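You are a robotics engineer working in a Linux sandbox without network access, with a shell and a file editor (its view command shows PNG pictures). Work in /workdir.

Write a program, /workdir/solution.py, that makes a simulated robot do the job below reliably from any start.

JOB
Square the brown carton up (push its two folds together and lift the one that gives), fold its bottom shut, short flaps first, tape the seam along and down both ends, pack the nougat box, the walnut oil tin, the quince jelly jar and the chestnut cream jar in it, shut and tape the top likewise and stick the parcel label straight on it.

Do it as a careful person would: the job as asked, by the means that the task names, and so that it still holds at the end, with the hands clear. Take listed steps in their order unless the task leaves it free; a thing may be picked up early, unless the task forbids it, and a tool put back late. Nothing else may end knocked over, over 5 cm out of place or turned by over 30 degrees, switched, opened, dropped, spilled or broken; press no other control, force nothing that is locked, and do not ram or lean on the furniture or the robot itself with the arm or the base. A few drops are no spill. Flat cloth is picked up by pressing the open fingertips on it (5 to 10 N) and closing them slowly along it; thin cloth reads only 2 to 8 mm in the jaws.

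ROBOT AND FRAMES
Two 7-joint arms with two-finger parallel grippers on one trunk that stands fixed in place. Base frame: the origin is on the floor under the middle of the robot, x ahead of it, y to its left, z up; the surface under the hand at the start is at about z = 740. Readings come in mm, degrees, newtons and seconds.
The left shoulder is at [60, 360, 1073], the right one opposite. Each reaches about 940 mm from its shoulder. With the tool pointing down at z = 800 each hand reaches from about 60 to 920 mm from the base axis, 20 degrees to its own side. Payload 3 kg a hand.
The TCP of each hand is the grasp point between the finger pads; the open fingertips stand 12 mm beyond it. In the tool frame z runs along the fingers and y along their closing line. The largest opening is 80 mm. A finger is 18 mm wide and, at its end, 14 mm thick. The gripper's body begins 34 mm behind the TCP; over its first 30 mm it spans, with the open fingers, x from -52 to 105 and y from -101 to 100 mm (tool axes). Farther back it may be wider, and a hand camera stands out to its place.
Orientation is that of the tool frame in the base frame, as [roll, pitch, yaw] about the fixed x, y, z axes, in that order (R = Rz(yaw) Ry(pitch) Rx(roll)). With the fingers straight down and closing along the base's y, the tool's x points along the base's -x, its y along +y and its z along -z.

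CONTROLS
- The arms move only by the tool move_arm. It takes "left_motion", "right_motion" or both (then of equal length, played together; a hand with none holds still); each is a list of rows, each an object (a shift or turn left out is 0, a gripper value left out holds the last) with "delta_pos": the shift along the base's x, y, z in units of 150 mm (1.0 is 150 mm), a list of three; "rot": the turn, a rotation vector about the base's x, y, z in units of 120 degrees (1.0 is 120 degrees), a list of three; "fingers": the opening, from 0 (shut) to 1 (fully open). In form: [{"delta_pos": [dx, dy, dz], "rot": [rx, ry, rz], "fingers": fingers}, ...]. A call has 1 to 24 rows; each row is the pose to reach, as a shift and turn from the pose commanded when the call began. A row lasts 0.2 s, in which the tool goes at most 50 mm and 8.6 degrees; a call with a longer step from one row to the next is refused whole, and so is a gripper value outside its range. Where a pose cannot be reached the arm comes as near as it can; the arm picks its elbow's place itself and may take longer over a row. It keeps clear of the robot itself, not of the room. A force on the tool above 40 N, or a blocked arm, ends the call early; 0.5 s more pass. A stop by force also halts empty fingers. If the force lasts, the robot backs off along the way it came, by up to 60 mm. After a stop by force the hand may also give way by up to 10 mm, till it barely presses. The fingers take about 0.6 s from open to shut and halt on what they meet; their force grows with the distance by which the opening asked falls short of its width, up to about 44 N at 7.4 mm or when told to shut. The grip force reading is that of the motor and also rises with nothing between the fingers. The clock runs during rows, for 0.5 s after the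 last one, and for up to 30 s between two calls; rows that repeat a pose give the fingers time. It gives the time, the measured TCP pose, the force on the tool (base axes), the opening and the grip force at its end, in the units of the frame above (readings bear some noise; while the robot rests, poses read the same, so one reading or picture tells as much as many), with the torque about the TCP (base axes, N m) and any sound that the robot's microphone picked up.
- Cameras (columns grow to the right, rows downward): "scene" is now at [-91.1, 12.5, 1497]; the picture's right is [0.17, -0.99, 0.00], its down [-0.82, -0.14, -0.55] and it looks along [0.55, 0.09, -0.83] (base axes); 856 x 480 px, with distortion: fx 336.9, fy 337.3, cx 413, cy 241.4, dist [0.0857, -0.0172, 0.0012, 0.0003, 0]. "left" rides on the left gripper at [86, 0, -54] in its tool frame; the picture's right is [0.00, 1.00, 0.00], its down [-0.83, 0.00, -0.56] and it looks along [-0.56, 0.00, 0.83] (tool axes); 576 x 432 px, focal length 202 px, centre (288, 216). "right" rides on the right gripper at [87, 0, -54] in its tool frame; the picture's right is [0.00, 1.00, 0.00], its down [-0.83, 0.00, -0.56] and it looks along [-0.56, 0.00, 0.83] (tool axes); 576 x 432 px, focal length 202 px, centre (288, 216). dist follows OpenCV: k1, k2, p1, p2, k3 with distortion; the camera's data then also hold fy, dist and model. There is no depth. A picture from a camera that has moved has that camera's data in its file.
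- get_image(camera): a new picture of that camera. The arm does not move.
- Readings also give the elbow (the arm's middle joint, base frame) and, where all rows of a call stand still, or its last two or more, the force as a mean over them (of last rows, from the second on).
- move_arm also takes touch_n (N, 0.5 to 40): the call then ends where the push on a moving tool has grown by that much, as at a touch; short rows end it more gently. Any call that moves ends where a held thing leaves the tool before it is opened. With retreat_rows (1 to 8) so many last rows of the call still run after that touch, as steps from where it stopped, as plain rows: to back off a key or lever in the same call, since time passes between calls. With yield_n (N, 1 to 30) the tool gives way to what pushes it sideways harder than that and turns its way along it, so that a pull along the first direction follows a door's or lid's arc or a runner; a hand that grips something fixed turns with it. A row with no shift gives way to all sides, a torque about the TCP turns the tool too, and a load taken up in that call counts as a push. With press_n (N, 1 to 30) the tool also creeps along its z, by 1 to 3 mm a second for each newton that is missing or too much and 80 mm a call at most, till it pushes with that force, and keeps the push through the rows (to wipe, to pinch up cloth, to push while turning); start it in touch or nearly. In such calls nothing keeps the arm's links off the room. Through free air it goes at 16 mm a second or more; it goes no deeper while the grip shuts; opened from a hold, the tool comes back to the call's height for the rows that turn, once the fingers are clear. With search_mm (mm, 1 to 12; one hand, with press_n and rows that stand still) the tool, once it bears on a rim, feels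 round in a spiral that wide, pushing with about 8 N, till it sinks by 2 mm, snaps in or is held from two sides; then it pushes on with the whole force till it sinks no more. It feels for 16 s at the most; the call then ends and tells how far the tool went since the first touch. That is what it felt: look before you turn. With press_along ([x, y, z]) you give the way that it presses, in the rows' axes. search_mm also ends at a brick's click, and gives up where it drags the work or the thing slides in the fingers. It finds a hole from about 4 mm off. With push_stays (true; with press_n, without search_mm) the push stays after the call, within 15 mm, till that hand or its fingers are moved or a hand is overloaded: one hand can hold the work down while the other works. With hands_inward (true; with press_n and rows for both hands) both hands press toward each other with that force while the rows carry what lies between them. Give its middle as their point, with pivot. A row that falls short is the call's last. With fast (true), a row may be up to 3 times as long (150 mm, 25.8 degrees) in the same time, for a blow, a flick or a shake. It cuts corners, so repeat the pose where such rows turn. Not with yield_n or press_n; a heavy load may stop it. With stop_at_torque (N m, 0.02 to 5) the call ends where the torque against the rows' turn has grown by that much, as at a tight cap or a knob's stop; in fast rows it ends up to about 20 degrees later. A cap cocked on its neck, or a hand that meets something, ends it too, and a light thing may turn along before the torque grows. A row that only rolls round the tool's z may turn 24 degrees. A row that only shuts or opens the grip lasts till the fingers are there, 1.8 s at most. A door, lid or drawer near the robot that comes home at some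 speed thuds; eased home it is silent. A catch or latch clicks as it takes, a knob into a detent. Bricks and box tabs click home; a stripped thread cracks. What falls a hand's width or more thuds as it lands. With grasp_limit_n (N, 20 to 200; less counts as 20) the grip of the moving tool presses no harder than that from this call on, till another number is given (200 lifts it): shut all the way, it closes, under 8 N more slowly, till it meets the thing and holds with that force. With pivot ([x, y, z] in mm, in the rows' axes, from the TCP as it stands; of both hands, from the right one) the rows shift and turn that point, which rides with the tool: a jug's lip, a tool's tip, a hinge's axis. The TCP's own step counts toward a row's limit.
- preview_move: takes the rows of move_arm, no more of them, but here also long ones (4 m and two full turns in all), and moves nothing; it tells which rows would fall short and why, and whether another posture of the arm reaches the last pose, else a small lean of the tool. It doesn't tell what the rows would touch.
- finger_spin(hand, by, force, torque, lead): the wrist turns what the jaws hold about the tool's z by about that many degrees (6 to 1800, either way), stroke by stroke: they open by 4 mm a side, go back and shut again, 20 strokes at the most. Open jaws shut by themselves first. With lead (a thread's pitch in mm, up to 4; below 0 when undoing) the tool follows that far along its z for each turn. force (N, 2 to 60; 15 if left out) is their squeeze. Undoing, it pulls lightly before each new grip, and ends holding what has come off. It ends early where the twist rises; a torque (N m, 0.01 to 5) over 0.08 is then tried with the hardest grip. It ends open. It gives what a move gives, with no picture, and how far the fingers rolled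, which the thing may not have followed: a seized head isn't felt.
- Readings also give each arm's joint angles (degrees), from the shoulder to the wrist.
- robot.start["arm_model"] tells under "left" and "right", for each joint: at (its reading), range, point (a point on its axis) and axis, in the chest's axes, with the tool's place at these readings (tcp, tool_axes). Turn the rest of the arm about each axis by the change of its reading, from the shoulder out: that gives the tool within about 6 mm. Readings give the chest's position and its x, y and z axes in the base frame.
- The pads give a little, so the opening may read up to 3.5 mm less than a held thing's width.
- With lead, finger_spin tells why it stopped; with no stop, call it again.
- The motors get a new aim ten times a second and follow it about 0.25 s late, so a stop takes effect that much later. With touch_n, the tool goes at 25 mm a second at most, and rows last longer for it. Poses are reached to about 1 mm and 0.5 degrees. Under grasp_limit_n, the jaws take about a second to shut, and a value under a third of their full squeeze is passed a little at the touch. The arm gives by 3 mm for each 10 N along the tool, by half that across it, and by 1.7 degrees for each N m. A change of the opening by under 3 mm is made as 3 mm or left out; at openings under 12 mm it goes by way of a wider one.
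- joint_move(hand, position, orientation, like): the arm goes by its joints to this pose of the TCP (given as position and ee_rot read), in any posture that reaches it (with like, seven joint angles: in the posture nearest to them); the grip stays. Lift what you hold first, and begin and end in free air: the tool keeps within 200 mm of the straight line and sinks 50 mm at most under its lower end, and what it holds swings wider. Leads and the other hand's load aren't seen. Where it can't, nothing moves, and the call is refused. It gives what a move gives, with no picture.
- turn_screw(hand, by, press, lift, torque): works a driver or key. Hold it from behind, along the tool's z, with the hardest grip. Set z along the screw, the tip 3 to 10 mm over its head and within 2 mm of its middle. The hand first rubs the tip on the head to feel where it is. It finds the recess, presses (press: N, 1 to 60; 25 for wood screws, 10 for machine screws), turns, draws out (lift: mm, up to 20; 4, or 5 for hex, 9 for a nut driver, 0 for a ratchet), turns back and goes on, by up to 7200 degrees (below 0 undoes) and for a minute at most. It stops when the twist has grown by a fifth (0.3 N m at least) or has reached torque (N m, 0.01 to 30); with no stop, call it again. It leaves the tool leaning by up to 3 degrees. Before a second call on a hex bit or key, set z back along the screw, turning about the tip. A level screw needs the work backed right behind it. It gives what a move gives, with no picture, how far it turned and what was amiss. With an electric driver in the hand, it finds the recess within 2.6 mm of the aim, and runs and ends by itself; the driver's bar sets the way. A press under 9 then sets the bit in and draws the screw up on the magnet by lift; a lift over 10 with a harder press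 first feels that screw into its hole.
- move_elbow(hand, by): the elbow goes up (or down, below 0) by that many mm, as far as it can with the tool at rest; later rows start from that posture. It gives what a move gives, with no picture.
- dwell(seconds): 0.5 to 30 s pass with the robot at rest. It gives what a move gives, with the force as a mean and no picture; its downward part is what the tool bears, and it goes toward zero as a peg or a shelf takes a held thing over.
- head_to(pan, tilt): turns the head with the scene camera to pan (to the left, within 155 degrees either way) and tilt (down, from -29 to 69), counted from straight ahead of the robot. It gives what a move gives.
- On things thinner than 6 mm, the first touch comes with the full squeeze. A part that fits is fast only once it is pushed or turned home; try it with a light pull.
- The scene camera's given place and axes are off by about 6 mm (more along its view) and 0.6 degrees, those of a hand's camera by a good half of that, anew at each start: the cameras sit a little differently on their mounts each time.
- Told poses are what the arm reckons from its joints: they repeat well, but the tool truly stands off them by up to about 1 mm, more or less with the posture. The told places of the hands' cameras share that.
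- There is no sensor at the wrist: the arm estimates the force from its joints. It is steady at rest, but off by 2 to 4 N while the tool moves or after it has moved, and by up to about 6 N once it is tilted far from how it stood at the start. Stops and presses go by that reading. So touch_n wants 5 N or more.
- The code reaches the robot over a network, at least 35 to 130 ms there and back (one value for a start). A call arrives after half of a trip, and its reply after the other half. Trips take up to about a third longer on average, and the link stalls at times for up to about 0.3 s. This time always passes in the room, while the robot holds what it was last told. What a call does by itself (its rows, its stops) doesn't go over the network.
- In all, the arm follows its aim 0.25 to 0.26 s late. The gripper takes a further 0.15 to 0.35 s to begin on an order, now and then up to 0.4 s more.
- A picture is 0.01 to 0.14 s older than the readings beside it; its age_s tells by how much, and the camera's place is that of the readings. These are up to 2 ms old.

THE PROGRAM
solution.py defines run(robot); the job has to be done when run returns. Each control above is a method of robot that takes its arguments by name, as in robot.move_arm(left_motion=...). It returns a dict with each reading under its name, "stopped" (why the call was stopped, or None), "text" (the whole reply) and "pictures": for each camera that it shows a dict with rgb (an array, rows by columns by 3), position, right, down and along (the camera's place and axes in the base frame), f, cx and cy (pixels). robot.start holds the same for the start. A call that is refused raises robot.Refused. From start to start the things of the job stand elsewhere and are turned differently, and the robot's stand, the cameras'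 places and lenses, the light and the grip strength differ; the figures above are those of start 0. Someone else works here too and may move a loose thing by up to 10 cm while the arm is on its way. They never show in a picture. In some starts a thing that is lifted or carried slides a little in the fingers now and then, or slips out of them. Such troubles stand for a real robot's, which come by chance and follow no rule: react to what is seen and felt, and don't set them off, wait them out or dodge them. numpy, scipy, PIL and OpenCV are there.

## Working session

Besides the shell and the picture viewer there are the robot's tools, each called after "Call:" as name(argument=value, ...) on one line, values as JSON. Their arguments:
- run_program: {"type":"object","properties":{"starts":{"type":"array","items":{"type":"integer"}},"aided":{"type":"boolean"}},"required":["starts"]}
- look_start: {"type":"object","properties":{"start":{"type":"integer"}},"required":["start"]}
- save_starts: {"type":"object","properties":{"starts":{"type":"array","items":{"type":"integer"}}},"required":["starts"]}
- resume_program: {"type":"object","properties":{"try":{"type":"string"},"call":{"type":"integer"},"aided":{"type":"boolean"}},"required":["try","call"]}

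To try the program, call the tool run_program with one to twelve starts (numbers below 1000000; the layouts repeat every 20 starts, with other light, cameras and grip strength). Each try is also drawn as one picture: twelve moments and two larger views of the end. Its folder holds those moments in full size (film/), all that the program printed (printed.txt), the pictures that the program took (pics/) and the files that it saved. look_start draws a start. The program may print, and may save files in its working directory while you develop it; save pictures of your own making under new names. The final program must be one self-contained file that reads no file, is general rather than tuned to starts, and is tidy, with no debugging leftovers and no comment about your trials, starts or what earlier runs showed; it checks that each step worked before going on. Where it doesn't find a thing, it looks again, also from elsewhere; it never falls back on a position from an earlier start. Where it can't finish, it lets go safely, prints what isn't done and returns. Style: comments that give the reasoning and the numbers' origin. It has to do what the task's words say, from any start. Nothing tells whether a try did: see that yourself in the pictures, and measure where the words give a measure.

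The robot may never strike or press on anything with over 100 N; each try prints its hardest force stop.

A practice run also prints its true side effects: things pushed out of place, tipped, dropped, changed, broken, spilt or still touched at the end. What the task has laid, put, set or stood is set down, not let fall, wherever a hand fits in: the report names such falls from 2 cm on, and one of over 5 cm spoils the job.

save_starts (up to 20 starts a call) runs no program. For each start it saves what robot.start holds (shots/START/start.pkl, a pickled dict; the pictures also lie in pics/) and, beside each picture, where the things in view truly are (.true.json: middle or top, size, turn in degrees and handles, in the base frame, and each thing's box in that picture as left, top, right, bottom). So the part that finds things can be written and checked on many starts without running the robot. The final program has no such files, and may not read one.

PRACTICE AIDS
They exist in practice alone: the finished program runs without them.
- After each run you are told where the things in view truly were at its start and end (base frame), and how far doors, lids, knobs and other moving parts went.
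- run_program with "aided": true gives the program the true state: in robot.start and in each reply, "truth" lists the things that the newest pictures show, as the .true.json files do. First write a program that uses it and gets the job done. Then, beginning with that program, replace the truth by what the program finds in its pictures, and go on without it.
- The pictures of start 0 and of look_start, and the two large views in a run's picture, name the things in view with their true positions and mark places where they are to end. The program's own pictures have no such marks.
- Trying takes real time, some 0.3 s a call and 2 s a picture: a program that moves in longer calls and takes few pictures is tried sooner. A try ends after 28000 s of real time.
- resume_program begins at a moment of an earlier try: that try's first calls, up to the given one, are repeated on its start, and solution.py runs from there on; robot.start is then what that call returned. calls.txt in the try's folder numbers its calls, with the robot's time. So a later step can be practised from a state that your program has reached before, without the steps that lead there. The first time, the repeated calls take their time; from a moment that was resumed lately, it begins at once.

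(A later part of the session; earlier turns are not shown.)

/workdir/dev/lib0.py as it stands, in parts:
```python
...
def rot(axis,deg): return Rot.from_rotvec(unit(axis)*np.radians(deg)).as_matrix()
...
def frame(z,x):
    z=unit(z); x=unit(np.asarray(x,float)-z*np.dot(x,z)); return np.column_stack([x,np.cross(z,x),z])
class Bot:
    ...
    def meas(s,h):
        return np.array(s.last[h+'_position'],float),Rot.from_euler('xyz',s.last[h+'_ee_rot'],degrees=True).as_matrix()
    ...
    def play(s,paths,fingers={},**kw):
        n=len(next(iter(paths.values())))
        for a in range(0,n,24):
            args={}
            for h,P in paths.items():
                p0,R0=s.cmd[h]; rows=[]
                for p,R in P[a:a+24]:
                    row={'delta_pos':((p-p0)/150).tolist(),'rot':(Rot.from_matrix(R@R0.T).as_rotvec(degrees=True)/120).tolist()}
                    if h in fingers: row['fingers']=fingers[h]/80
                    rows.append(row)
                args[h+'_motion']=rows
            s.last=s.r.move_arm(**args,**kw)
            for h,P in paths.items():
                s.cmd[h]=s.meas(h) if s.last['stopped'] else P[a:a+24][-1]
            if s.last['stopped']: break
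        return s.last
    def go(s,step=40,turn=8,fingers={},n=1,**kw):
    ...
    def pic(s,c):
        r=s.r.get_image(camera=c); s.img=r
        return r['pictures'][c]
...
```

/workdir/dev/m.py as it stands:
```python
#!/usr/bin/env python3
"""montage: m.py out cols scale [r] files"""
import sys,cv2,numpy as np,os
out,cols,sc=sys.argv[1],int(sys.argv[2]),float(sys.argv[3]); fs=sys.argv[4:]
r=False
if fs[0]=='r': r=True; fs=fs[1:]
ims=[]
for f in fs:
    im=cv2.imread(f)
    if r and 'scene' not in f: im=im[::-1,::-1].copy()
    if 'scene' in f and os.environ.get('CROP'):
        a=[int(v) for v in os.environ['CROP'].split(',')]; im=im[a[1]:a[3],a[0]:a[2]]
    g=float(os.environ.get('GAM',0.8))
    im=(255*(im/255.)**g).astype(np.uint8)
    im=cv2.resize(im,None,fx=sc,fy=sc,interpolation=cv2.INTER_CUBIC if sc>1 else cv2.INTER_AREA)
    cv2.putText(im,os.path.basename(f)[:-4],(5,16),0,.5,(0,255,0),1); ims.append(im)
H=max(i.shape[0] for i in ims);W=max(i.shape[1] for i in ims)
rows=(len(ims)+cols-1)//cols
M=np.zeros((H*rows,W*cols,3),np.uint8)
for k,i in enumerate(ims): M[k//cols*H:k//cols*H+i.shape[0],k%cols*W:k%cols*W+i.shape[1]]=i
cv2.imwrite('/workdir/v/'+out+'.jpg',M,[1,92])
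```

View /workdir/v/a.jpg

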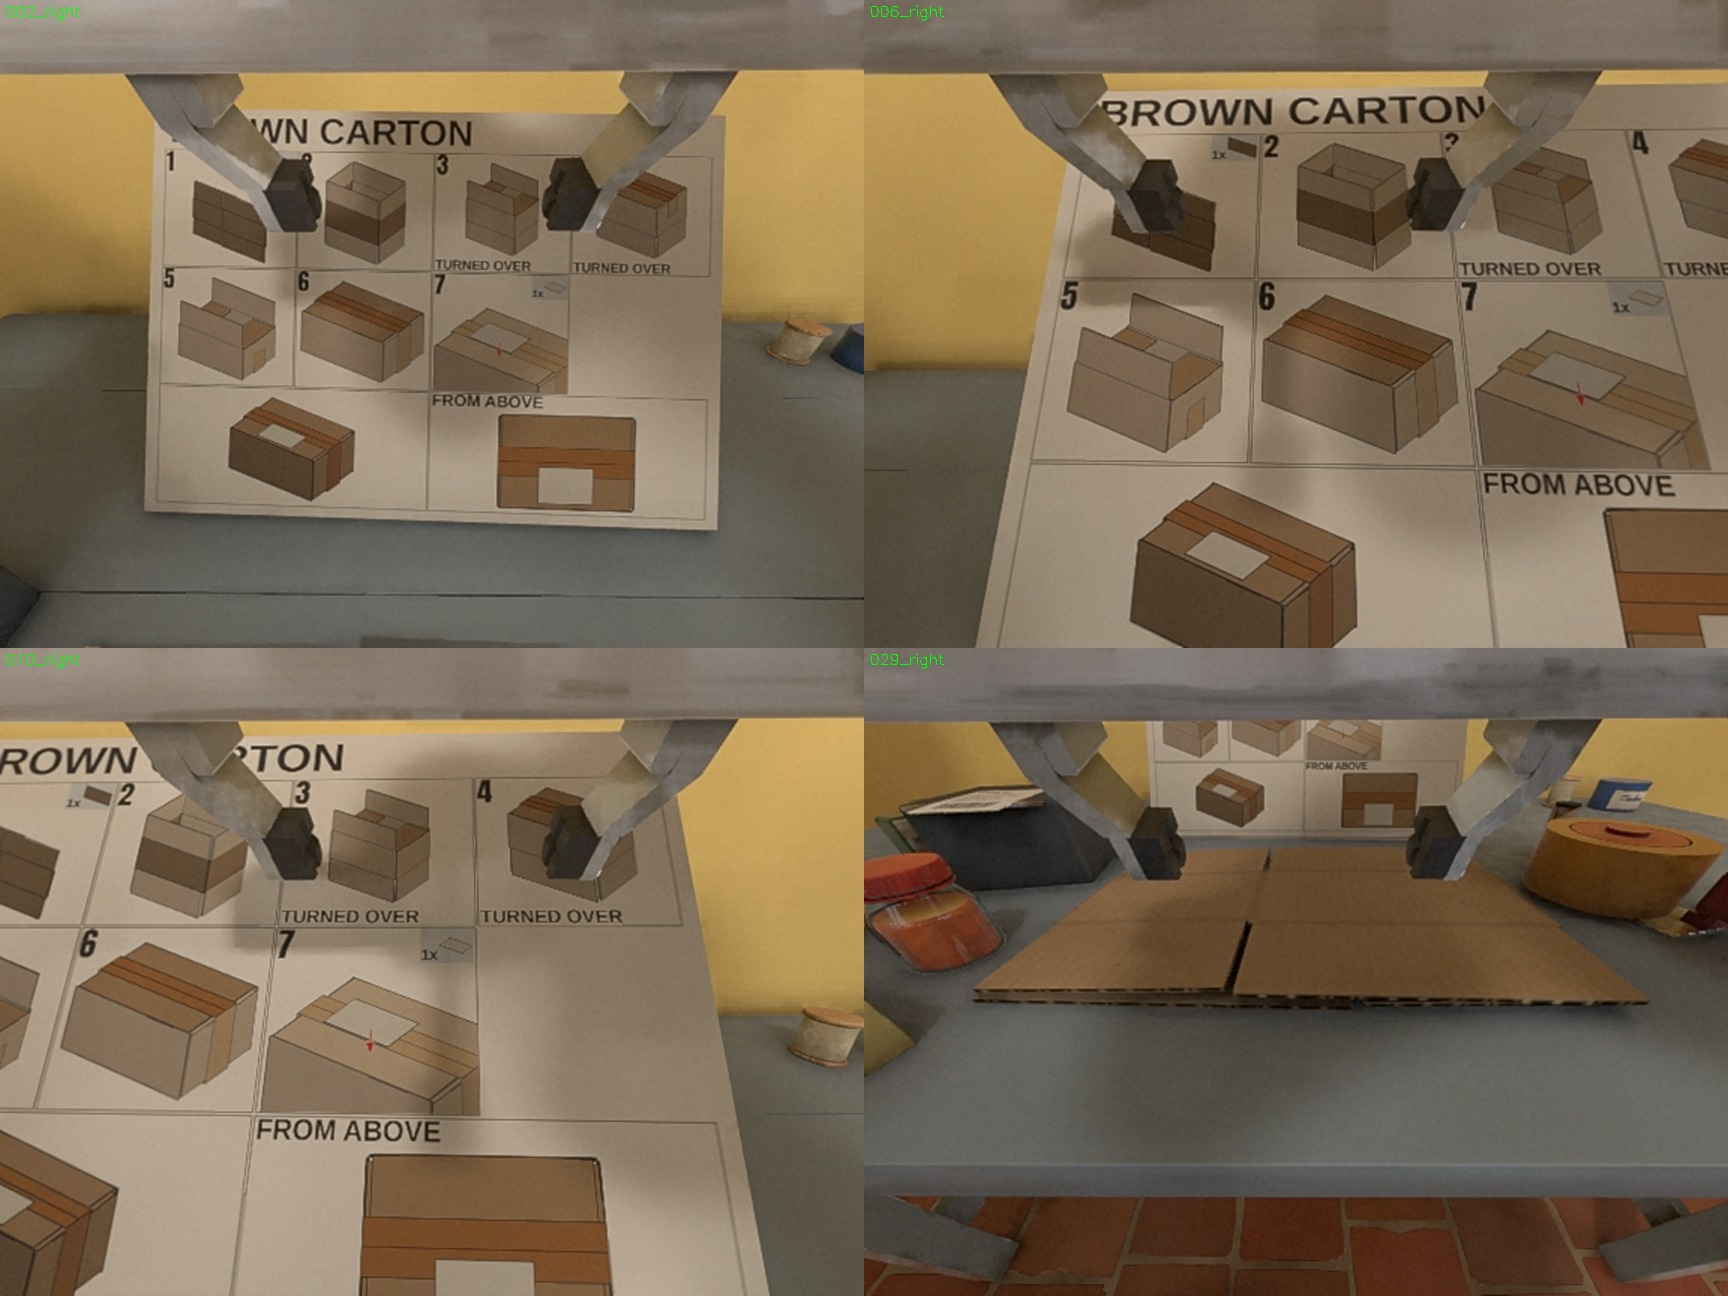

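View /workdir/v/b.jpg

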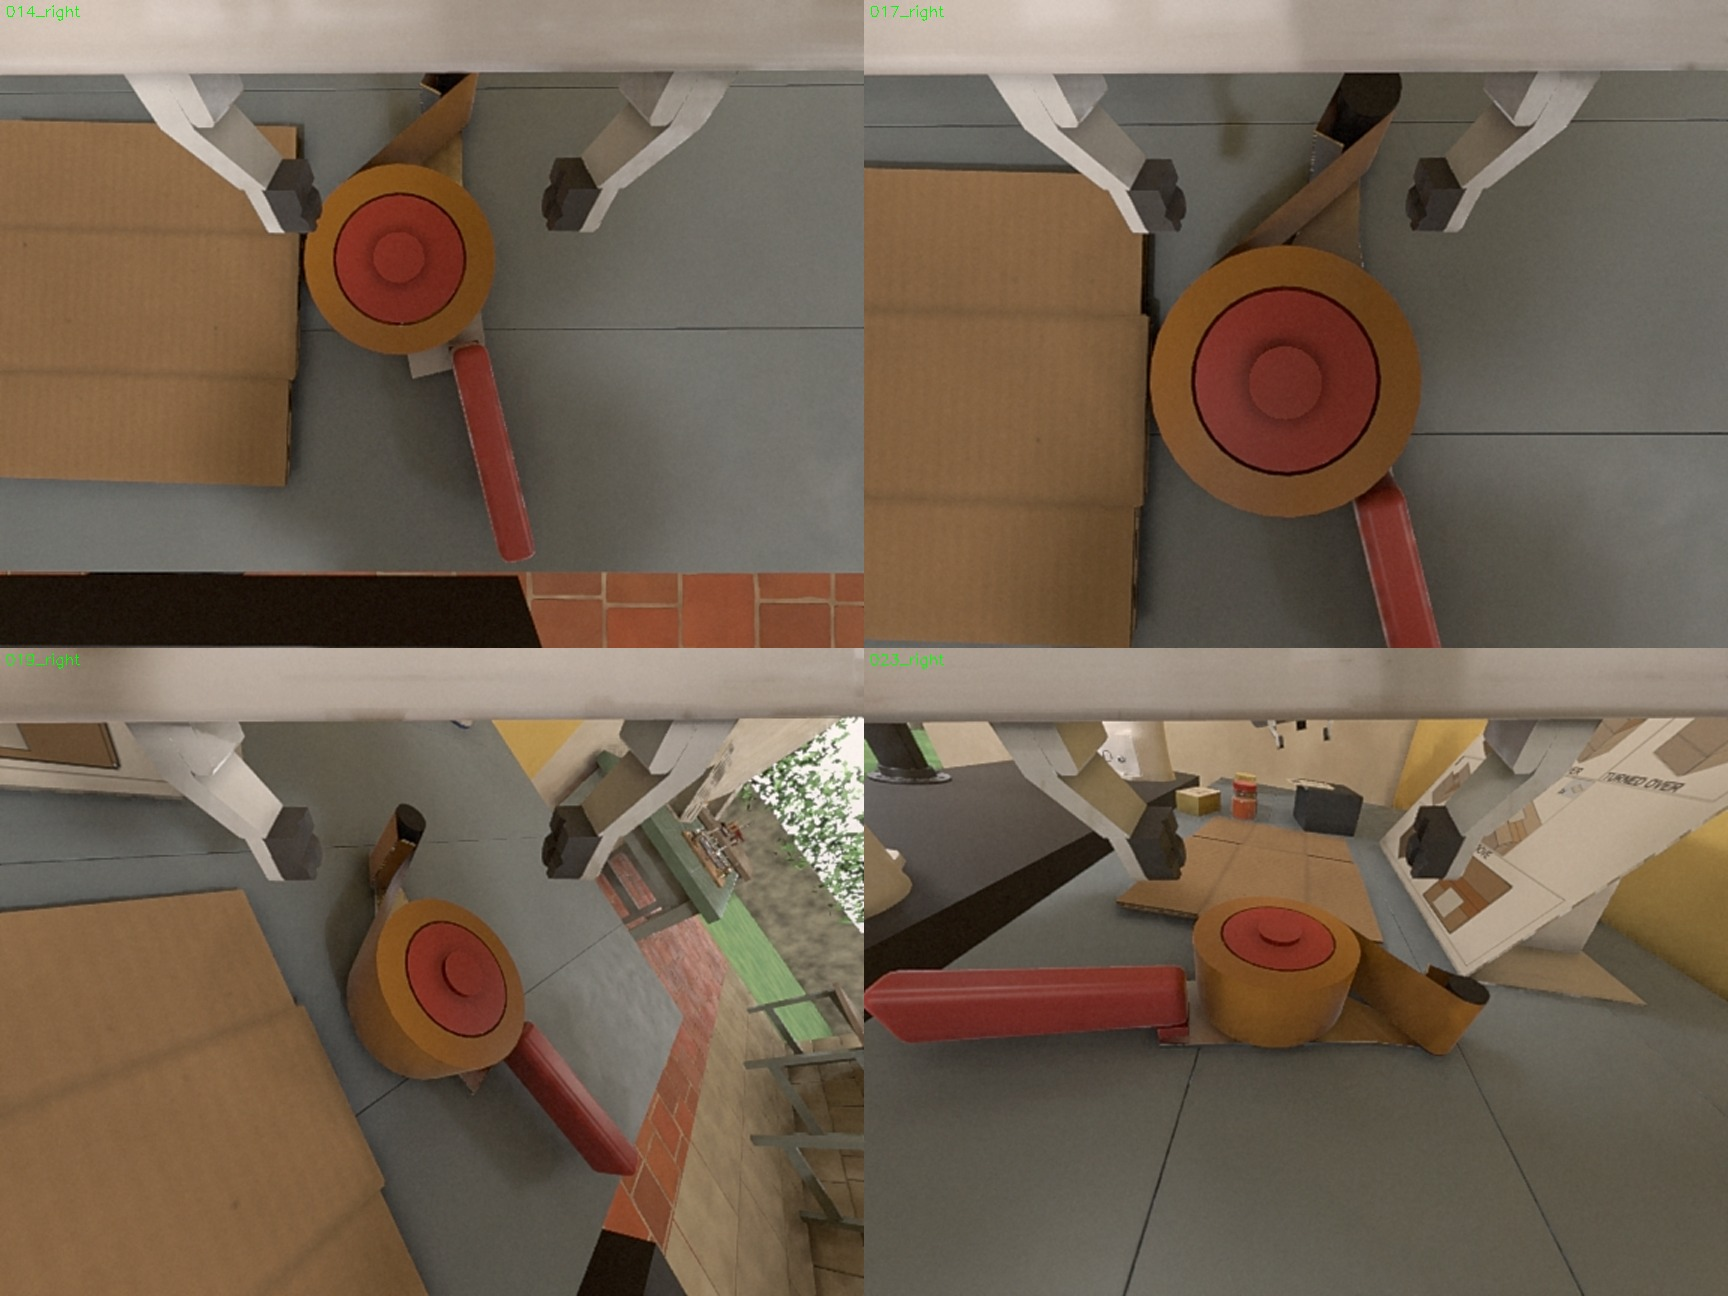

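View /workdir/v/c.jpg

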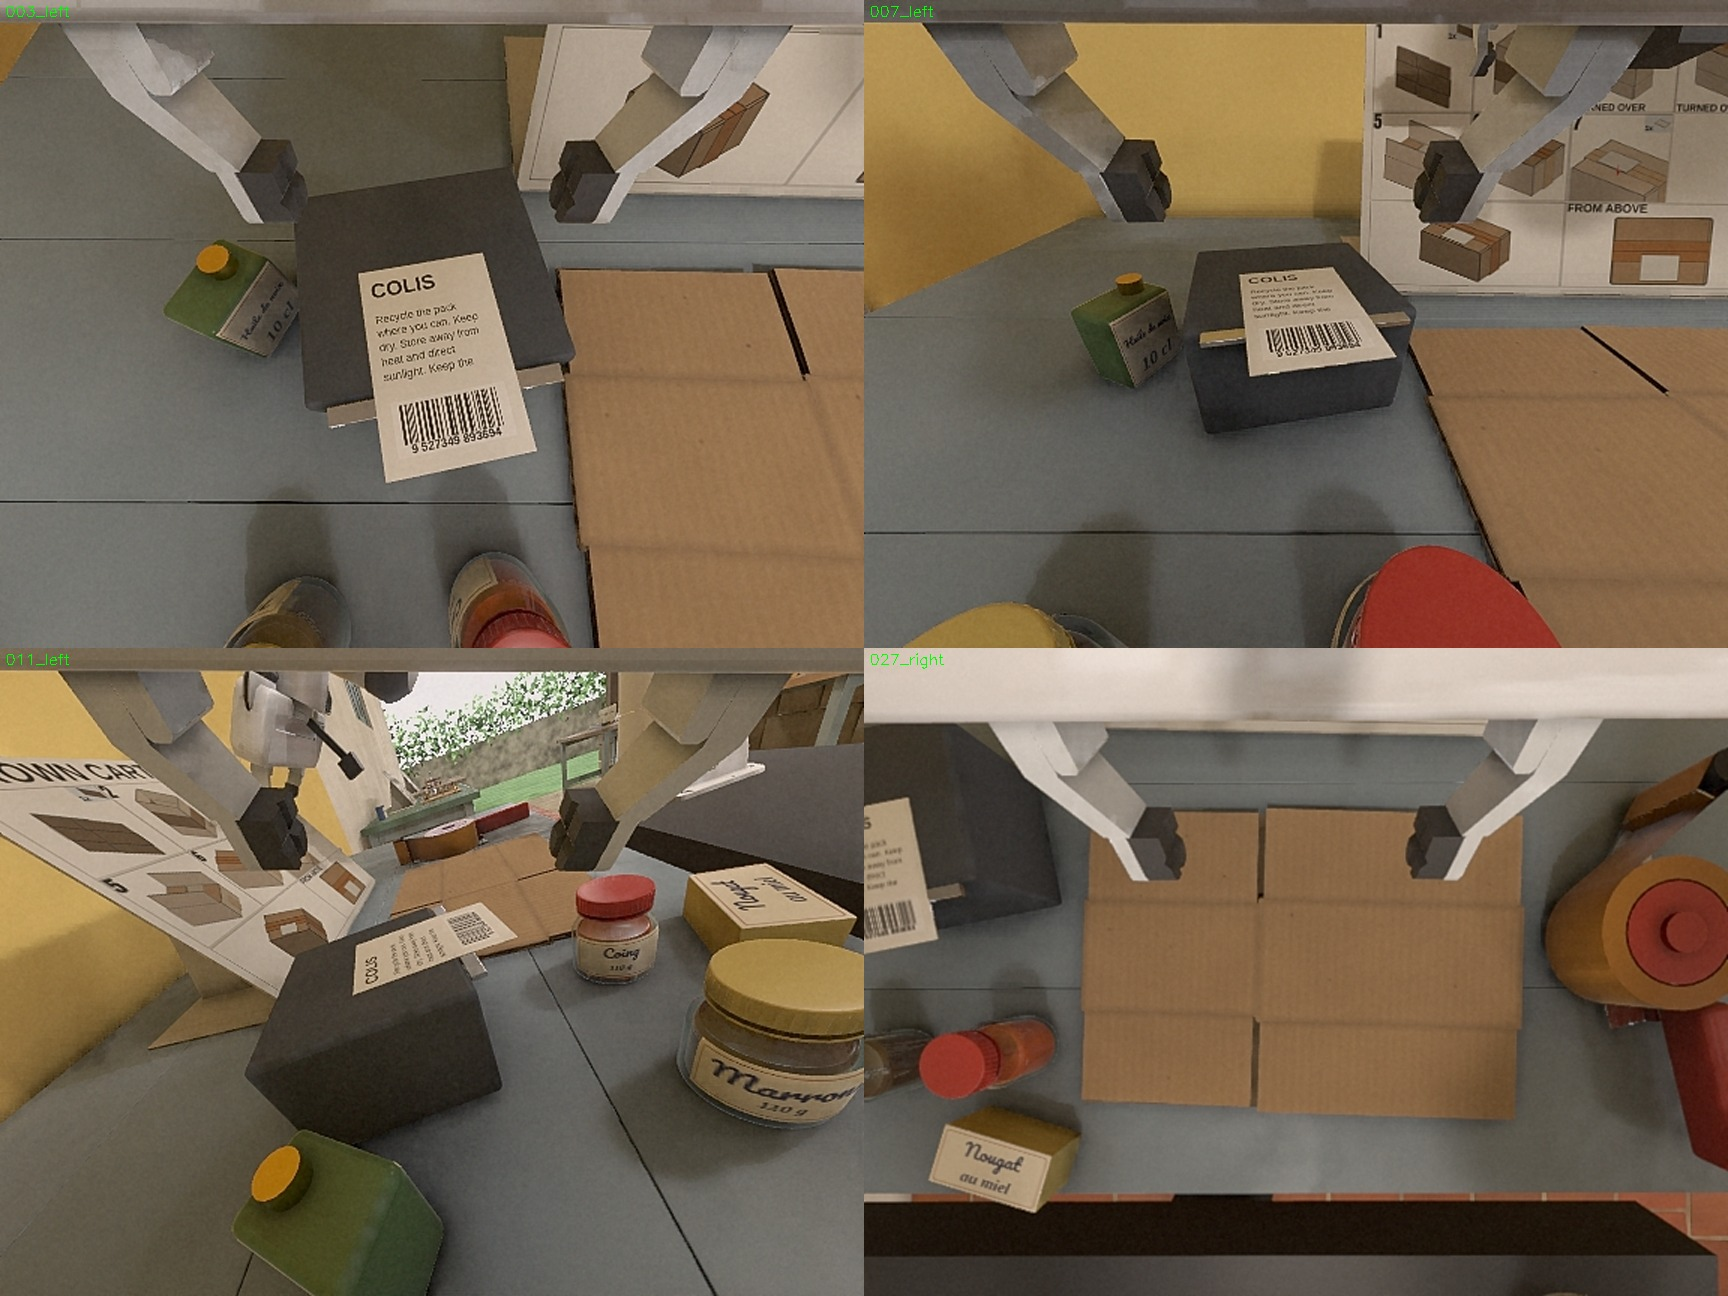

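```bash
cd /workdir; cat >> dev/lib0.py <<'E'
A=lambda *v:np.array(v,float)
LOG=open('log.txt','w')
def log(*a):
    print(*a,file=LOG); LOG.flush()
def truth(rep):
    t=rep.get('truth') or []
    if isinstance(t,dict): t=t['things']
    return {x['name']:x for x in t}
def tr(b,tag='',rep=None):
    T=truth(rep or b.last); l=b.last
    s=' '.join('%s=%.0f'%(''.join(w[0] for w in n.split()[2:]),x['now']) for n,x in sorted(T.items()) if 'now' in x)
    c=T.get('brown carton')
    log('%s t=%.1f'%(tag,l['t']),'STOP:'+l['stopped'] if l['stopped'] else '',s,(c['centre'],c['yaw'],c['tilt']) if c else '')
    log('      '+' | '.join('%s %s F%s w%.1f'%(h[0],np.round(l[h+'_position'],1),np.round(l[h+'_ft_force'],1),l[h+'_gripper_width']) for h in('left','right')))
E
cat > dev/mk <<'E'
#!/bin/bash
cd /workdir; cat "$@" > solution.py; python3 -m py_compile solution.py
E
chmod +x dev/mk
cat > dev/e1.py <<'E'
def run(robot):
    b=Bot(robot)
    c=A(356,-67,742); u=rot(Z,-91)@X; v=np.cross(Z,u)   # u: to the right fold, v: to the top flaps
    RL=frame(-Z,-u); RR=frame(-Z,u)
    lf=c-110*u-30*v; hinge=c+110*u-30*v
    pl=lf-u*12; pl[2]=754
    def arc(th,inn=0):
        t=np.radians(th); p=hinge+u*(150*np.cos(t)+10-inn); p[2]=max(754,742+150*np.sin(t)+4); return p
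    b.go(left=(pl-u*8+Z*200,RL),right=(arc(0)+u*10+Z*200,RR),fingers={'left':0,'right':0}); tr(b,'above')
    b.go(left=(pl-u*8,RL),right=(arc(0)+u*10,RR),step=25); tr(b,'down')
    b.pic('scene'); b.pic('right')
    for k in (6,3,0,-2,-4):
        b.go(left=(pl,RL),right=(arc(0)+u*k,RR),step=3); tr(b,'push %d'%k)
    for th in (6,9,12,16,20,30,40,50):
        b.go(right=(arc(th,4),RR),step=5); tr(b,'th %d'%th)
    b.pic('scene'); b.pic('right');b.pic('left');tr(b,'pic',b.img)
    for th in (40,30,20,10):
        b.go(right=(arc(th,0),RR),step=5); tr(b,'th %d'%th)
    b.go(right=(arc(10,-30),RR),step=5); tr(b,'off')
    b.pic('scene');tr(b,'pic',b.img)
    b.last=robot.dwell(seconds=10);tr(b,'dwell')
E
dev/mk dev/lib0.py dev/e1.py
```

```text
(no output)
```

Call:
run_program(starts=[12], aided=true)

```text
start 12: the program ran to its end; ended at 41 s after 27 calls; force stops 0; side effects: none; picture: runs/004_start12/film.png
truly, at the start (base frame, mm): brown carton middle [356.0, -67.0, 742.0], turned -91.0 degrees; nougat box middle [301.0, 184.0, 757.0], turned 35.0 degrees; brown carton inside top [312.0, -66.0, 818.0], turned -91.0 degrees; walnut oil tin middle [491.0, 358.0, 773.0], turned 97.0 degrees; quince jelly jar middle [284.0, 272.0, 771.0], turned -173.0 degrees; chestnut cream jar middle [343.0, 407.0, 771.0], turned -53.0 degrees; parcel label middle [393.0, 175.0, 815.0], turned -95.0 degrees; brown carton left top flap middle [442.0, -33.0, 748.0], turned to 0.0 degrees (shut 90.0, open 0.0); brown carton front top flap middle [445.0, -68.0, 742.0], turned to 0.0 degrees (shut 90.0, open 0.0); label feeder middle [431.0, 171.0, 777.0], turned -95.0 degrees; leaflet middle [806.0, 18.0, 873.0], turned -94.0 degrees; brown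 carton left wall middle [357.0, -32.0, 748.0], turned to 2.0 degrees (shut 90.0, open 0.0); brown carton back top flap middle [444.0, -218.0, 751.0], turned to 0.0 degrees (shut 90.0, open 0.0); brown carton left bottom flap middle [272.0, -31.0, 748.0], turned to 0.0 degrees (shut 90.0, open 0.0); brown carton back wall middle [355.0, -217.0, 751.0], turned to 178.0 degrees (shut 90.0, open 0.0); brown carton front bottom flap middle [267.0, -66.0, 742.0], turned to 0.0 degrees (shut 90.0, open 0.0)
truly, at the end (base frame, mm): brown carton middle [356.0, -67.0, 742.0], turned -91.0 degrees; nougat box middle [301.0, 184.0, 757.0], turned 35.0 degrees; brown carton inside top [312.0, -66.0, 818.0], turned -91.0 degrees; walnut oil tin middle [491.0, 358.0, 773.0], turned 97.0 degrees; quince jelly jar middle [284.0, 272.0, 771.0], turned -173.0 degrees; chestnut cream jar middle [343.0, 407.0, 771.0], turned -53.0 degrees; parcel label middle [393.0, 175.0, 815.0], turned -95.0 degrees; brown carton left wall middle [357.0, -32.0, 748.0], turned to 2.0 degrees (shut 90.0, open 0.0); brown carton left bottom flap middle [272.0, -31.0, 748.0], turned to 0.0 degrees (shut 90.0, open 0.0); label feeder middle [431.0, 171.0, 777.0], turned -95.0 degrees; brown carton left top flap middle [442.0, -33.0, 748.0], turned to 0.0 degrees (shut 90.0, open 0.0); brown carton front bottom flap middle [267.0, -66.0, 742.0], turned to 0.0 degrees (shut 90.0, open 0.0); brown carton right wall middle [354.0, -252.0, 744.0], turned to 2.0 degrees (shut 90.0, open 0.0); brown carton front top flap middle [445.0, -68.0, 742.0], turned to 0.0 degrees (shut 90.0, open 0.0); brown carton right bottom flap middle [270.0, -251.0, 744.0], turned to -0.0 degrees (shut 90.0, open 0.0); red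 tape gun middle [443.0, -457.0, 769.0], turned 15.0 degrees
truly, parts that move: brown carton left top flap turns from 90 (shut) to 0 (open) degrees: 0 at the start, 0 to 0 on the way, 0 at the end; brown carton front top flap turns from 90 (shut) to 0 (open) degrees: 0 at the start, 0 to 0 on the way, 0 at the end; brown carton left wall turns from 90 (shut) to 0 (open) degrees: 2 at the start, 2 to 2 on the way, 2 at the end; brown carton back top flap turns from 90 (shut) to 0 (open) degrees: 0 at the start, 0 to 0 on the way, 0 at the end; brown carton left bottom flap turns from 90 (shut) to 0 (open) degrees: 0 at the start, 0 to 0 on the way, 0 at the end; brown carton back wall turns from 90 (shut) to 0 (open) degrees: 178 at the start, 178 to 178 on the way, 178 at the end; brown carton front bottom flap turns from 90 (shut) to 0 (open) degrees: 0 at the start, 0 to 0 on the way, 0 at the end; brown carton back bottom flap turns from 90 (shut) to 0 (open) degrees: 0 at the start, 0 to 0 on the way, 0 at the end
```

```bash
cd /workdir; R=$(ls -d runs/* | tail -1); ls $R $R/pics | grep -v json; cat $R/log.txt
```

```text
runs/004_start12:
calls.txt
film
film.png
log.txt
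pics
printed.txt
solution.py

runs/004_start12/pics:
000_left.png
000_right.png
000_scene.png
003_scene.png
004_right.png
020_scene.png
021_right.png
022_left.png
029_scene.png
above t=3.3  bbf=0 btf=0 bw=178 fbf=0 lbf=0 ltf=0 lw=2 ([356.0, -67.0, 742.0], -91.0, 0)
      l [328.5  63.3 953.9] F[-0.1 -0.5  1.2] w0.0 | r [ 320.3 -346.   953.8] F[ 1.1 -0.5  2.2] w0.0
down t=4.3  bbf=0 bw=178 fbf=0 ftf=0 lbf=0 ltf=0 lw=2 ([356.0, -67.0, 742.0], -91.0, 0)
      l [327.7  63.9 903.9] F[-0.1 -1.2  0.2] w0.0 | r [ 321.1 -346.2  929.9] F[ 1.1 -0.4  0.7] w0.0
push 6 t=5.9  bbf=0 bw=178 fbf=0 lbf=0 ltf=0 lw=2 rbf=-0 rw=2 ([356.0, -67.0, 742.0], -91.0, 0)
      l [328.2  55.1 903.9] F[ 0.1  0.3 -0.4] w0.0 | r [ 321.3 -341.8  929.9] F[ 1.  -0.8  1. ] w0.0
push 3 t=6.9  bbf=0 bw=178 fbf=0 lbf=0 ltf=0 lw=2 rbf=-0 rw=2 ([356.0, -67.0, 742.0], -91.0, 0)
      l [328.4  55.2 903.9] F[-0.2  0.5 -0.3] w0.0 | r [ 321.7 -339.2  930. ] F[ 0.6 -1.3  0.6] w0.0
push 0 t=7.7  bbf=0 bw=178 fbf=0 lbf=0 ltf=0 lw=2 rbf=-0 rw=2 ([356.0, -67.0, 742.0], -91.0, 0)
      l [328.3  55.2 903.9] F[-0.1  0.1 -0.4] w0.0 | r [ 321.7 -336.2  930.1] F[ 0.6 -1.   0.9] w0.0
push -2 t=8.6  bbf=0 bw=178 fbf=0 lbf=0 ltf=0 lw=2 rbf=-0 rw=2 ([356.0, -67.0, 742.0], -91.0, 0)
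      l [328.4  55.2 903.9] F[ 0.   0.1 -0.3] w0.0 | r [ 321.6 -334.3  929.8] F[ 0.8 -1.1  0.9] w0.0
push -4 t=9.4  bbf=0 bw=178 fbf=0 lbf=0 ltf=0 lw=2 rbf=-0 rw=2 ([356.0, -67.0, 742.0], -91.0, 0)
      l [328.4  55.2 903.9] F[ 0.   0.2 -0.4] w0.0 | r [ 321.1 -332.2  930. ] F[ 0.9 -1.5  1.2] w0.0
th 6 t=10.5  bbf=0 bw=178 fbf=0 lbf=0 ltf=0 lw=2 rbf=-0 rw=2 ([356.0, -67.0, 742.0], -91.0, 0)
      l [328.4  55.3 903.9] F[-0.1  0.2 -0.4] w0.0 | r [ 321.1 -331.6  937.9] F[ 0.9 -0.5  0.6] w0.0
th 9 t=11.5  bbf=0 bw=178 fbf=0 lbf=0 ltf=0 lw=2 rbf=-0 rw=2 ([356.0, -67.0, 742.0], -91.0, 0)
      l [328.5  55.3 903.8] F[ 0.1  0.2 -0.4] w0.0 | r [ 321.7 -330.7  945.2] F[ 1.4 -0.6  0.5] w0.0
th 12 t=12.6  bw=178 fbf=0 ftf=0 lbf=0 ltf=0 lw=2 rbf=-0 rw=2 ([356.0, -67.0, 742.0], -91.0, 0)
      l [328.4  55.3 903.9] F[ 0.4 -0.3 -0.9] w0.0 | r [ 321.1 -328.8  952.8] F[ 0.8 -0.4  0.1] w0.0
th 16 t=13.8  bw=178 fbf=0 ftf=0 lbf=0 ltf=0 lw=2 rbf=-0 rw=2 ([356.0, -67.0, 742.0], -91.0, 0)
      l [328.4  55.3 903.9] F[ 0.1 -0.3 -1. ] w0.0 | r [ 321.9 -326.3  963.1] F[ 0.7 -1.4 -0.5] w0.0
th 20 t=15.1  bw=178 fbf=0 ftf=0 lbf=0 ltf=0 lw=2 rbf=-0 rw=2 ([356.0, -67.0, 742.0], -91.0, 0)
      l [328.4  55.3 903.9] F[ 0.2 -0.4 -1. ] w0.0 | r [ 321.3 -323.3  973.1] F[ 1.2 -0.4 -0.8] w0.0
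th 30 t=16.9  bw=178 fbf=0 ftf=0 lbf=0 ltf=0 lw=2 rbf=-0 rw=2 ([356.0, -67.0, 742.0], -91.0, 0)
      l [328.4  55.3 903.9] F[ 0.  -0.9 -1. ] w0.0 | r [ 321.9 -312.3  996.5] F[ 0.5 -0.9  0. ] w0.0
th 40 t=18.9  bw=178 fbf=0 ftf=0 lbf=0 ltf=0 lw=2 rbf=-0 rw=2 ([356.0, -67.0, 742.0], -91.0, 0)
      l [328.4  55.3 903.9] F[ 0.2 -1.2 -0.9] w0.0 | r [ 322.2 -296.9 1018.9] F[ 0.3 -1.2 -0.3] w0.0
th 50 t=20.7  bbf=0 bw=178 fbf=0 ftf=0 lbf=0 ltf=0 lw=2 rw=2 ([356.0, -67.0, 742.0], -91.0, 0)
      l [328.3  55.2 903.9] F[-0.5 -1.8  0.1] w0.0 | r [ 322.8 -279.3 1036.8] F[ 0.2 -1.6 -0.3] w0.0
pic t=20.7  bbf=0 bw=178 fbf=0 ftf=0 lbf=0 ltf=0 lw=2 rtf=-0 ([356.0, -67.0, 742.0], -91.0, 0)
      l [328.3  55.2 903.9] F[-0.5 -1.8  0.1] w0.0 | r [ 322.8 -279.3 1036.8] F[ 0.2 -1.6 -0.3] w0.0
th 40 t=23.0  bbf=0 bw=178 fbf=0 ftf=0 lbf=0 ltf=0 lw=2 rtf=-0 ([356.0, -67.0, 742.0], -91.0, 0)
      l [328.4  55.2 903.9] F[-0.5 -2.   0.2] w0.0 | r [ 322.1 -302.  1017.9] F[-0.5  0.4  0.7] w0.0
th 30 t=24.9  bbf=0 bw=178 fbf=0 ftf=0 lbf=0 ltf=0 lw=2 rtf=-0 ([356.0, -67.0, 742.0], -91.0, 0)
      l [328.3  55.3 903.9] F[-1.  -1.7  0.8] w0.0 | r [ 321.6 -315.9  996.6] F[ 0.1 -0.1 -0.1] w0.0
th 20 t=26.7  bbf=0 bw=178 fbf=0 ftf=0 lbf=0 ltf=0 lw=2 rtf=-0 ([356.0, -67.0, 742.0], -91.0, 0)
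      l [328.4  55.3 903.9] F[-0.8 -1.5  0.9] w0.0 | r [ 321.7 -326.8  973.4] F[-0.2  0.5  1.4] w0.0
th 10 t=28.5  bbf=0 bw=178 fbf=0 ftf=0 lbf=0 ltf=0 lw=2 rtf=-0 ([356.0, -67.0, 742.0], -91.0, 0)
      l [328.4  55.2 903.9] F[-0.6 -0.8  0.6] w0.0 | r [ 321.5 -333.7  947.8] F[ 0.8 -0.2  1.5] w0.0
off t=30.6  bbf=0 bw=178 fbf=0 ftf=0 lbf=0 ltf=0 lw=2 ([356.0, -67.0, 742.0], -91.0, 0)
      l [328.4  55.2 903.9] F[-0.2 -1.2 -0.2] w0.0 | r [ 320.6 -364.1  947.9] F[ 0.3 -0.4  1. ] w0.0
pic t=30.6  bbf=0 bw=178 fbf=0 ftf=0 lbf=0 ltf=0 lw=2 ([356.0, -67.0, 742.0], -91.0, 0)
      l [328.4  55.2 903.9] F[-0.2 -1.2 -0.2] w0.0 | r [ 320.6 -364.1  947.9] F[ 0.3 -0.4  1. ] w0.0
dwell t=41.4  bbf=0 bw=178 fbf=0 ftf=0 lbf=0 ltf=0 lw=2 ([356.0, -67.0, 742.0], -91.0, 0)
      l [328.4  55.2 903.9] F[-0.2 -1.1 -0.2] w0.0 | r [ 320.5 -364.   947.9] F[ 0.4 -0.4  1.1] w0.0
```

```bash
cd /workdir; R=runs/004_start12; dev/m.py a 2 0.9 $R/pics/003_scene.png $R/film/01*.png; cat $R/calls.txt | head -3; cat $R/pics/003_scene.json
cat > dev/e1b.py <<'E'
def run(robot):
    b=Bot(robot)
    c=A(356,-67,742); u=rot(Z,-91)@X; v=np.cross(Z,u)   # u: to the right fold, v: to the top flaps
    RL=frame(-Z,-u); RR=frame(-Z,u)
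    lf=c-110*u-30*v; hinge=c+110*u-30*v
    pl=lf-u*12; pl[2]=754
    pr=hinge+u*170;pr[2]=754
    b.go(left=(pl-u*8+Z*200,RL),right=(pr+Z*200,RR),fingers={'left':0,'right':0}); log(b.last['text'])
    b.go(left=(pl-u*8,RL),right=(pr,RR),step=25); log(b.last['text']); log(b.last.keys())
    r=robot.preview_move(left_motion=[{'delta_pos':[0,0,-.9]}]); log(r['text'],r.keys())
E
dev/mk dev/lib0.py dev/e1b.py
```

```text
1 3.3 s move_arm
2 4.3 s move_arm
3 4.5 s get_image
{"position": [-90.2, 12.0, 1497.8], "right": [0.1627, -0.9867, -0.0001], "down": [-0.8156, -0.1344, -0.5628], "along": [0.5553, 0.0917, -0.8266], "f": 359.6, "cx": 413.0, "cy": 241.4, "fy": 360.0, "dist": [0.0857, -0.0172, 0.0012, 0.0003, 0], "model": "radial", "age_s": 0.128}
```

View /workdir/v/a.jpg

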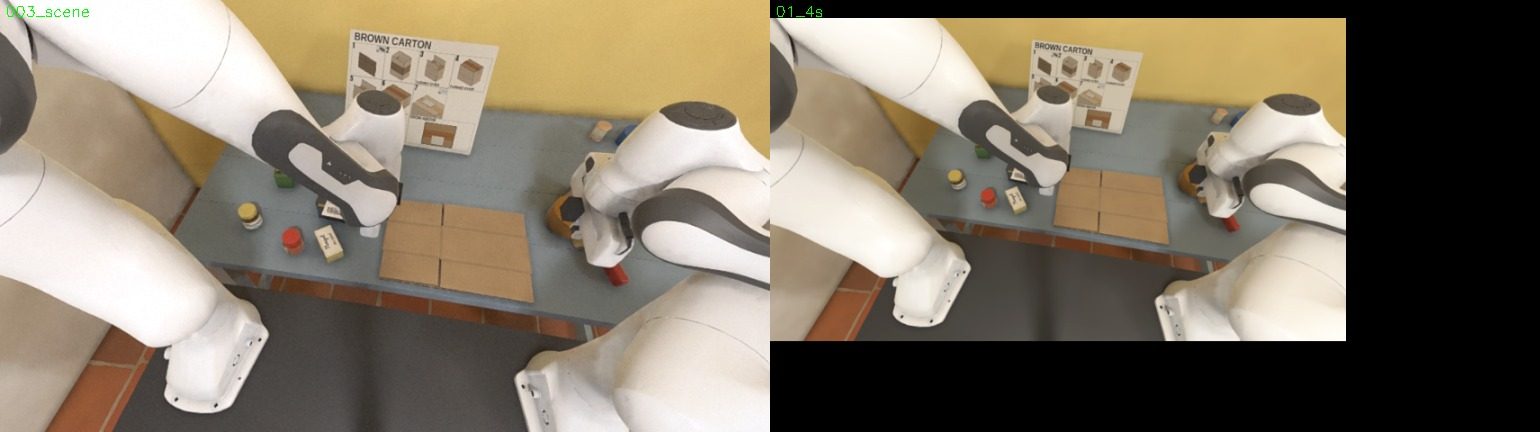

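Call:
run_program(starts=[12])

```text
start 12: the program ran to its end; ended at 5 s after 3 calls; force stops 0; side effects: none; picture: runs/005_start12/film.png
truly, at the start (base frame, mm): brown carton middle [356.0, -67.0, 742.0], turned -91.0 degrees; nougat box middle [301.0, 184.0, 757.0], turned 35.0 degrees; brown carton inside top [312.0, -66.0, 818.0], turned -91.0 degrees; walnut oil tin middle [491.0, 358.0, 773.0], turned 97.0 degrees; quince jelly jar middle [284.0, 272.0, 771.0], turned -173.0 degrees; chestnut cream jar middle [343.0, 407.0, 771.0], turned -53.0 degrees; parcel label middle [393.0, 175.0, 815.0], turned -95.0 degrees; brown carton left top flap middle [442.0, -33.0, 748.0], turned to 0.0 degrees (shut 90.0, open 0.0); brown carton front top flap middle [445.0, -68.0, 742.0], turned to 0.0 degrees (shut 90.0, open 0.0); label feeder middle [431.0, 171.0, 777.0], turned -95.0 degrees; leaflet middle [806.0, 18.0, 873.0], turned -94.0 degrees; brown carton left wall middle [357.0, -32.0, 748.0], turned to 2.0 degrees (shut 90.0, open 0.0); brown carton back top flap middle [444.0, -218.0, 751.0], turned to 0.0 degrees (shut 90.0, open 0.0); brown carton left bottom flap middle [272.0, -31.0, 748.0], turned to 0.0 degrees (shut 90.0, open 0.0); brown carton back wall middle [355.0, -217.0, 751.0], turned to 178.0 degrees (shut 90.0, open 0.0); brown carton front bottom flap middle [267.0, -66.0, 742.0], turned to 0.0 degrees (shut 90.0, open 0.0)
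truly, at the end (base frame, mm): brown carton middle [356.0, -67.0, 742.0], turned -91.0 degrees; nougat box middle [301.0, 184.0, 757.0], turned 35.0 degrees; brown carton inside top [312.0, -66.0, 818.0], turned -91.0 degrees; walnut oil tin middle [491.0, 358.0, 773.0], turned 97.0 degrees; quince jelly jar middle [284.0, 272.0, 771.0], turned -173.0 degrees; chestnut cream jar middle [343.0, 407.0, 771.0], turned -53.0 degrees; parcel label middle [393.0, 175.0, 815.0], turned -95.0 degrees; brown carton left wall middle [357.0, -32.0, 748.0], turned to 2.0 degrees (shut 90.0, open 0.0); brown carton left bottom flap middle [272.0, -31.0, 748.0], turned to 0.0 degrees (shut 90.0, open 0.0); label feeder middle [431.0, 171.0, 777.0], turned -95.0 degrees; brown carton right wall middle [354.0, -252.0, 744.0], turned to 2.0 degrees (shut 90.0, open 0.0); brown carton right bottom flap middle [270.0, -251.0, 744.0], turned to -0.0 degrees (shut 90.0, open 0.0); brown carton left top flap middle [442.0, -33.0, 748.0], turned to 0.0 degrees (shut 90.0, open 0.0); brown carton front bottom flap middle [267.0, -66.0, 742.0], turned to 0.0 degrees (shut 90.0, open 0.0); brown carton back wall middle [355.0, -217.0, 751.0], turned to 178.0 degrees (shut 90.0, open 0.0); brown carton back bottom flap middle [266.0, -216.0, 751.0], turned to 0.0 degrees (shut 90.0, open 0.0)
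truly, parts that move: brown carton left top flap turns from 90 (shut) to 0 (open) degrees: 0 at the start, 0 to 0 on the way, 0 at the end; brown carton front top flap turns from 90 (shut) to 0 (open) degrees: 0 at the start, 0 to 0 on the way, 0 at the end; brown carton left wall turns from 90 (shut) to 0 (open) degrees: 2 at the start, 2 to 2 on the way, 2 at the end; brown carton back top flap turns from 90 (shut) to 0 (open) degrees: 0 at the start, 0 to 0 on the way, 0 at the end; brown carton left bottom flap turns from 90 (shut) to 0 (open) degrees: 0 at the start, 0 to 0 on the way, 0 at the end; brown carton back wall turns from 90 (shut) to 0 (open) degrees: 178 at the start, 178 to 178 on the way, 178 at the end; brown carton front bottom flap turns from 90 (shut) to 0 (open) degrees: 0 at the start, 0 to 0 on the way, 0 at the end; brown carton back bottom flap turns from 90 (shut) to 0 (open) degrees: 0 at the start, 0 to 0 on the way, 0 at the end
```

```bash
cd /workdir; R=$(ls -d runs/* | tail -1); cat $R/log.txt
```

```text
t: 3.3
left_position: [328.4, 63.9, 954.0]
left_ee_rot: [179.9, 0.0, 88.9]
left_ft_force: [0.0, -0.5, 1.1]
left_ft_torque: [0.17, 0.02, 0.11]
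left_gripper_width: 0.0
left_grasp_force: 27.6
left_joint angles: [32.6, -15.2, 16.0, 154.2, 6.2, 40.6, -47.7]
left_elbow: [42.9, 344.0, 1399.2]
right_position: [320.9, -345.8, 953.6]
right_ee_rot: [-179.8, 0.3, -90.7]
right_ft_force: [1.1, -0.2, 2.4]
right_ft_torque: [0.16, 0.02, 0.15]
right_gripper_width: 0.0
right_grasp_force: 24.7
right_joint angles: [42.4, -61.2, -50.4, 174.0, -48.0, 64.8, -52.1]
right_elbow: [-83.0, -576.9, 1271.0]
left joints allow a turn about the tool's z of: [170.0, -200.0]
right joints allow a turn about the tool's z of: [170.0, -160.0]
chest position: [0.1, 0.4, 1073.0]
chest axes: [[1.0, 0.0001, 0.0], [-0.0001, 1.0, -0.0004], [0.0, 0.0004, 1.0]]
head pan, tilt: [9.4, 55.7]
t: 4.3
left_position: [328.1, 64.2, 903.8]
left_ee_rot: [179.9, 0.0, 89.0]
left_ft_force: [-0.6, -1.4, 0.1]
left_ft_torque: [0.28, -0.12, 0.07]
left_gripper_width: 0.0
left_grasp_force: 27.7
left_joint angles: [31.7, -7.5, 16.9, 156.1, 4.1, 31.1, -46.1]
left_elbow: [78.9, 320.1, 1397.0]
right_position: [321.2, -346.1, 930.4]
right_ee_rot: [-179.8, 0.1, -90.9]
right_ft_force: [1.0, -0.2, 0.6]
right_ft_torque: [0.09, 0.1, 0.08]
right_gripper_width: 0.0
right_grasp_force: 24.3
right_joint angles: [50.4, -67.1, -63.0, 173.8, -61.0, 69.7, -44.5]
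right_elbow: [-60.0, -619.8, 1231.0]
right hand out of reach, approached as far as the arm can: row 2 (row 2: the arm would meet the robot's body; short by 26.0 mm and 0.0 degrees)
left joints allow a turn about the tool's z of: [160.0, -170.0]
right joints allow a turn about the tool's z of: [160.0, 0.0]
chest position: [-0.2, 0.3, 1073.0]
chest axes: [[1.0, 0.0001, 0.0003], [-0.0001, 1.0, -0.0003], [-0.0003, 0.0003, 1.0]]
head pan, tilt: [9.4, 55.7]
dict_keys(['stopped', 'text', 't', 'left_position', 'left_ee_rot', 'left_ft_force', 'left_ft_torque', 'left_gripper_width', 'left_grasp_force', 'left_joint angles', 'left_elbow', 'right_position', 'right_ee_rot', 'right_ft_force', 'right_ft_torque', 'right_gripper_width', 'right_grasp_force', 'right_joint angles', 'right_elbow', 'right hand out of reach, approached as far as the arm can', "left joints allow a turn about the tool's z of", "right joints allow a turn about the tool's z of", 'chest position', 'chest axes', 'head pan, tilt', 'pictures'])
every row is in reach dict_keys(['stopped', 'text', 'every row is in reach', 'pictures'])
```

```bash
cd /workdir; python3 - <<'E'
s=open('dev/lib0.py').read()
s=s.replace("""                s.cmd[h]=s.meas(h) if s.last['stopped'] else P[a:a+24][-1]
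            if s.last['stopped']: break""","""                s.cmd[h]=s.meas(h) if s.last['stopped'] or short else P[a:a+24][-1]
            if s.last['stopped'] or short: break""").replace("""**args,**kw)
""","""**args,**kw)
            short=[l for l in s.last['text'].split('\\n') if 'out of reach' in l]
            if short: log('SHORT',short)
""")
open('dev/lib0.py','w').write(s)
s=open('dev/e1.py').read()
s=s.replace("A(356,-67,742); u=rot(Z,-91)","A(485,-125,742); u=rot(Z,-90)").replace("-30*v","+42*v").replace("RR=frame(-Z,u)","RR=frame(-Z,-X)")
open('dev/e1.py','w').write(s)
E
dev/mk dev/lib0.py dev/e1.py
```

```text
(no output)
```

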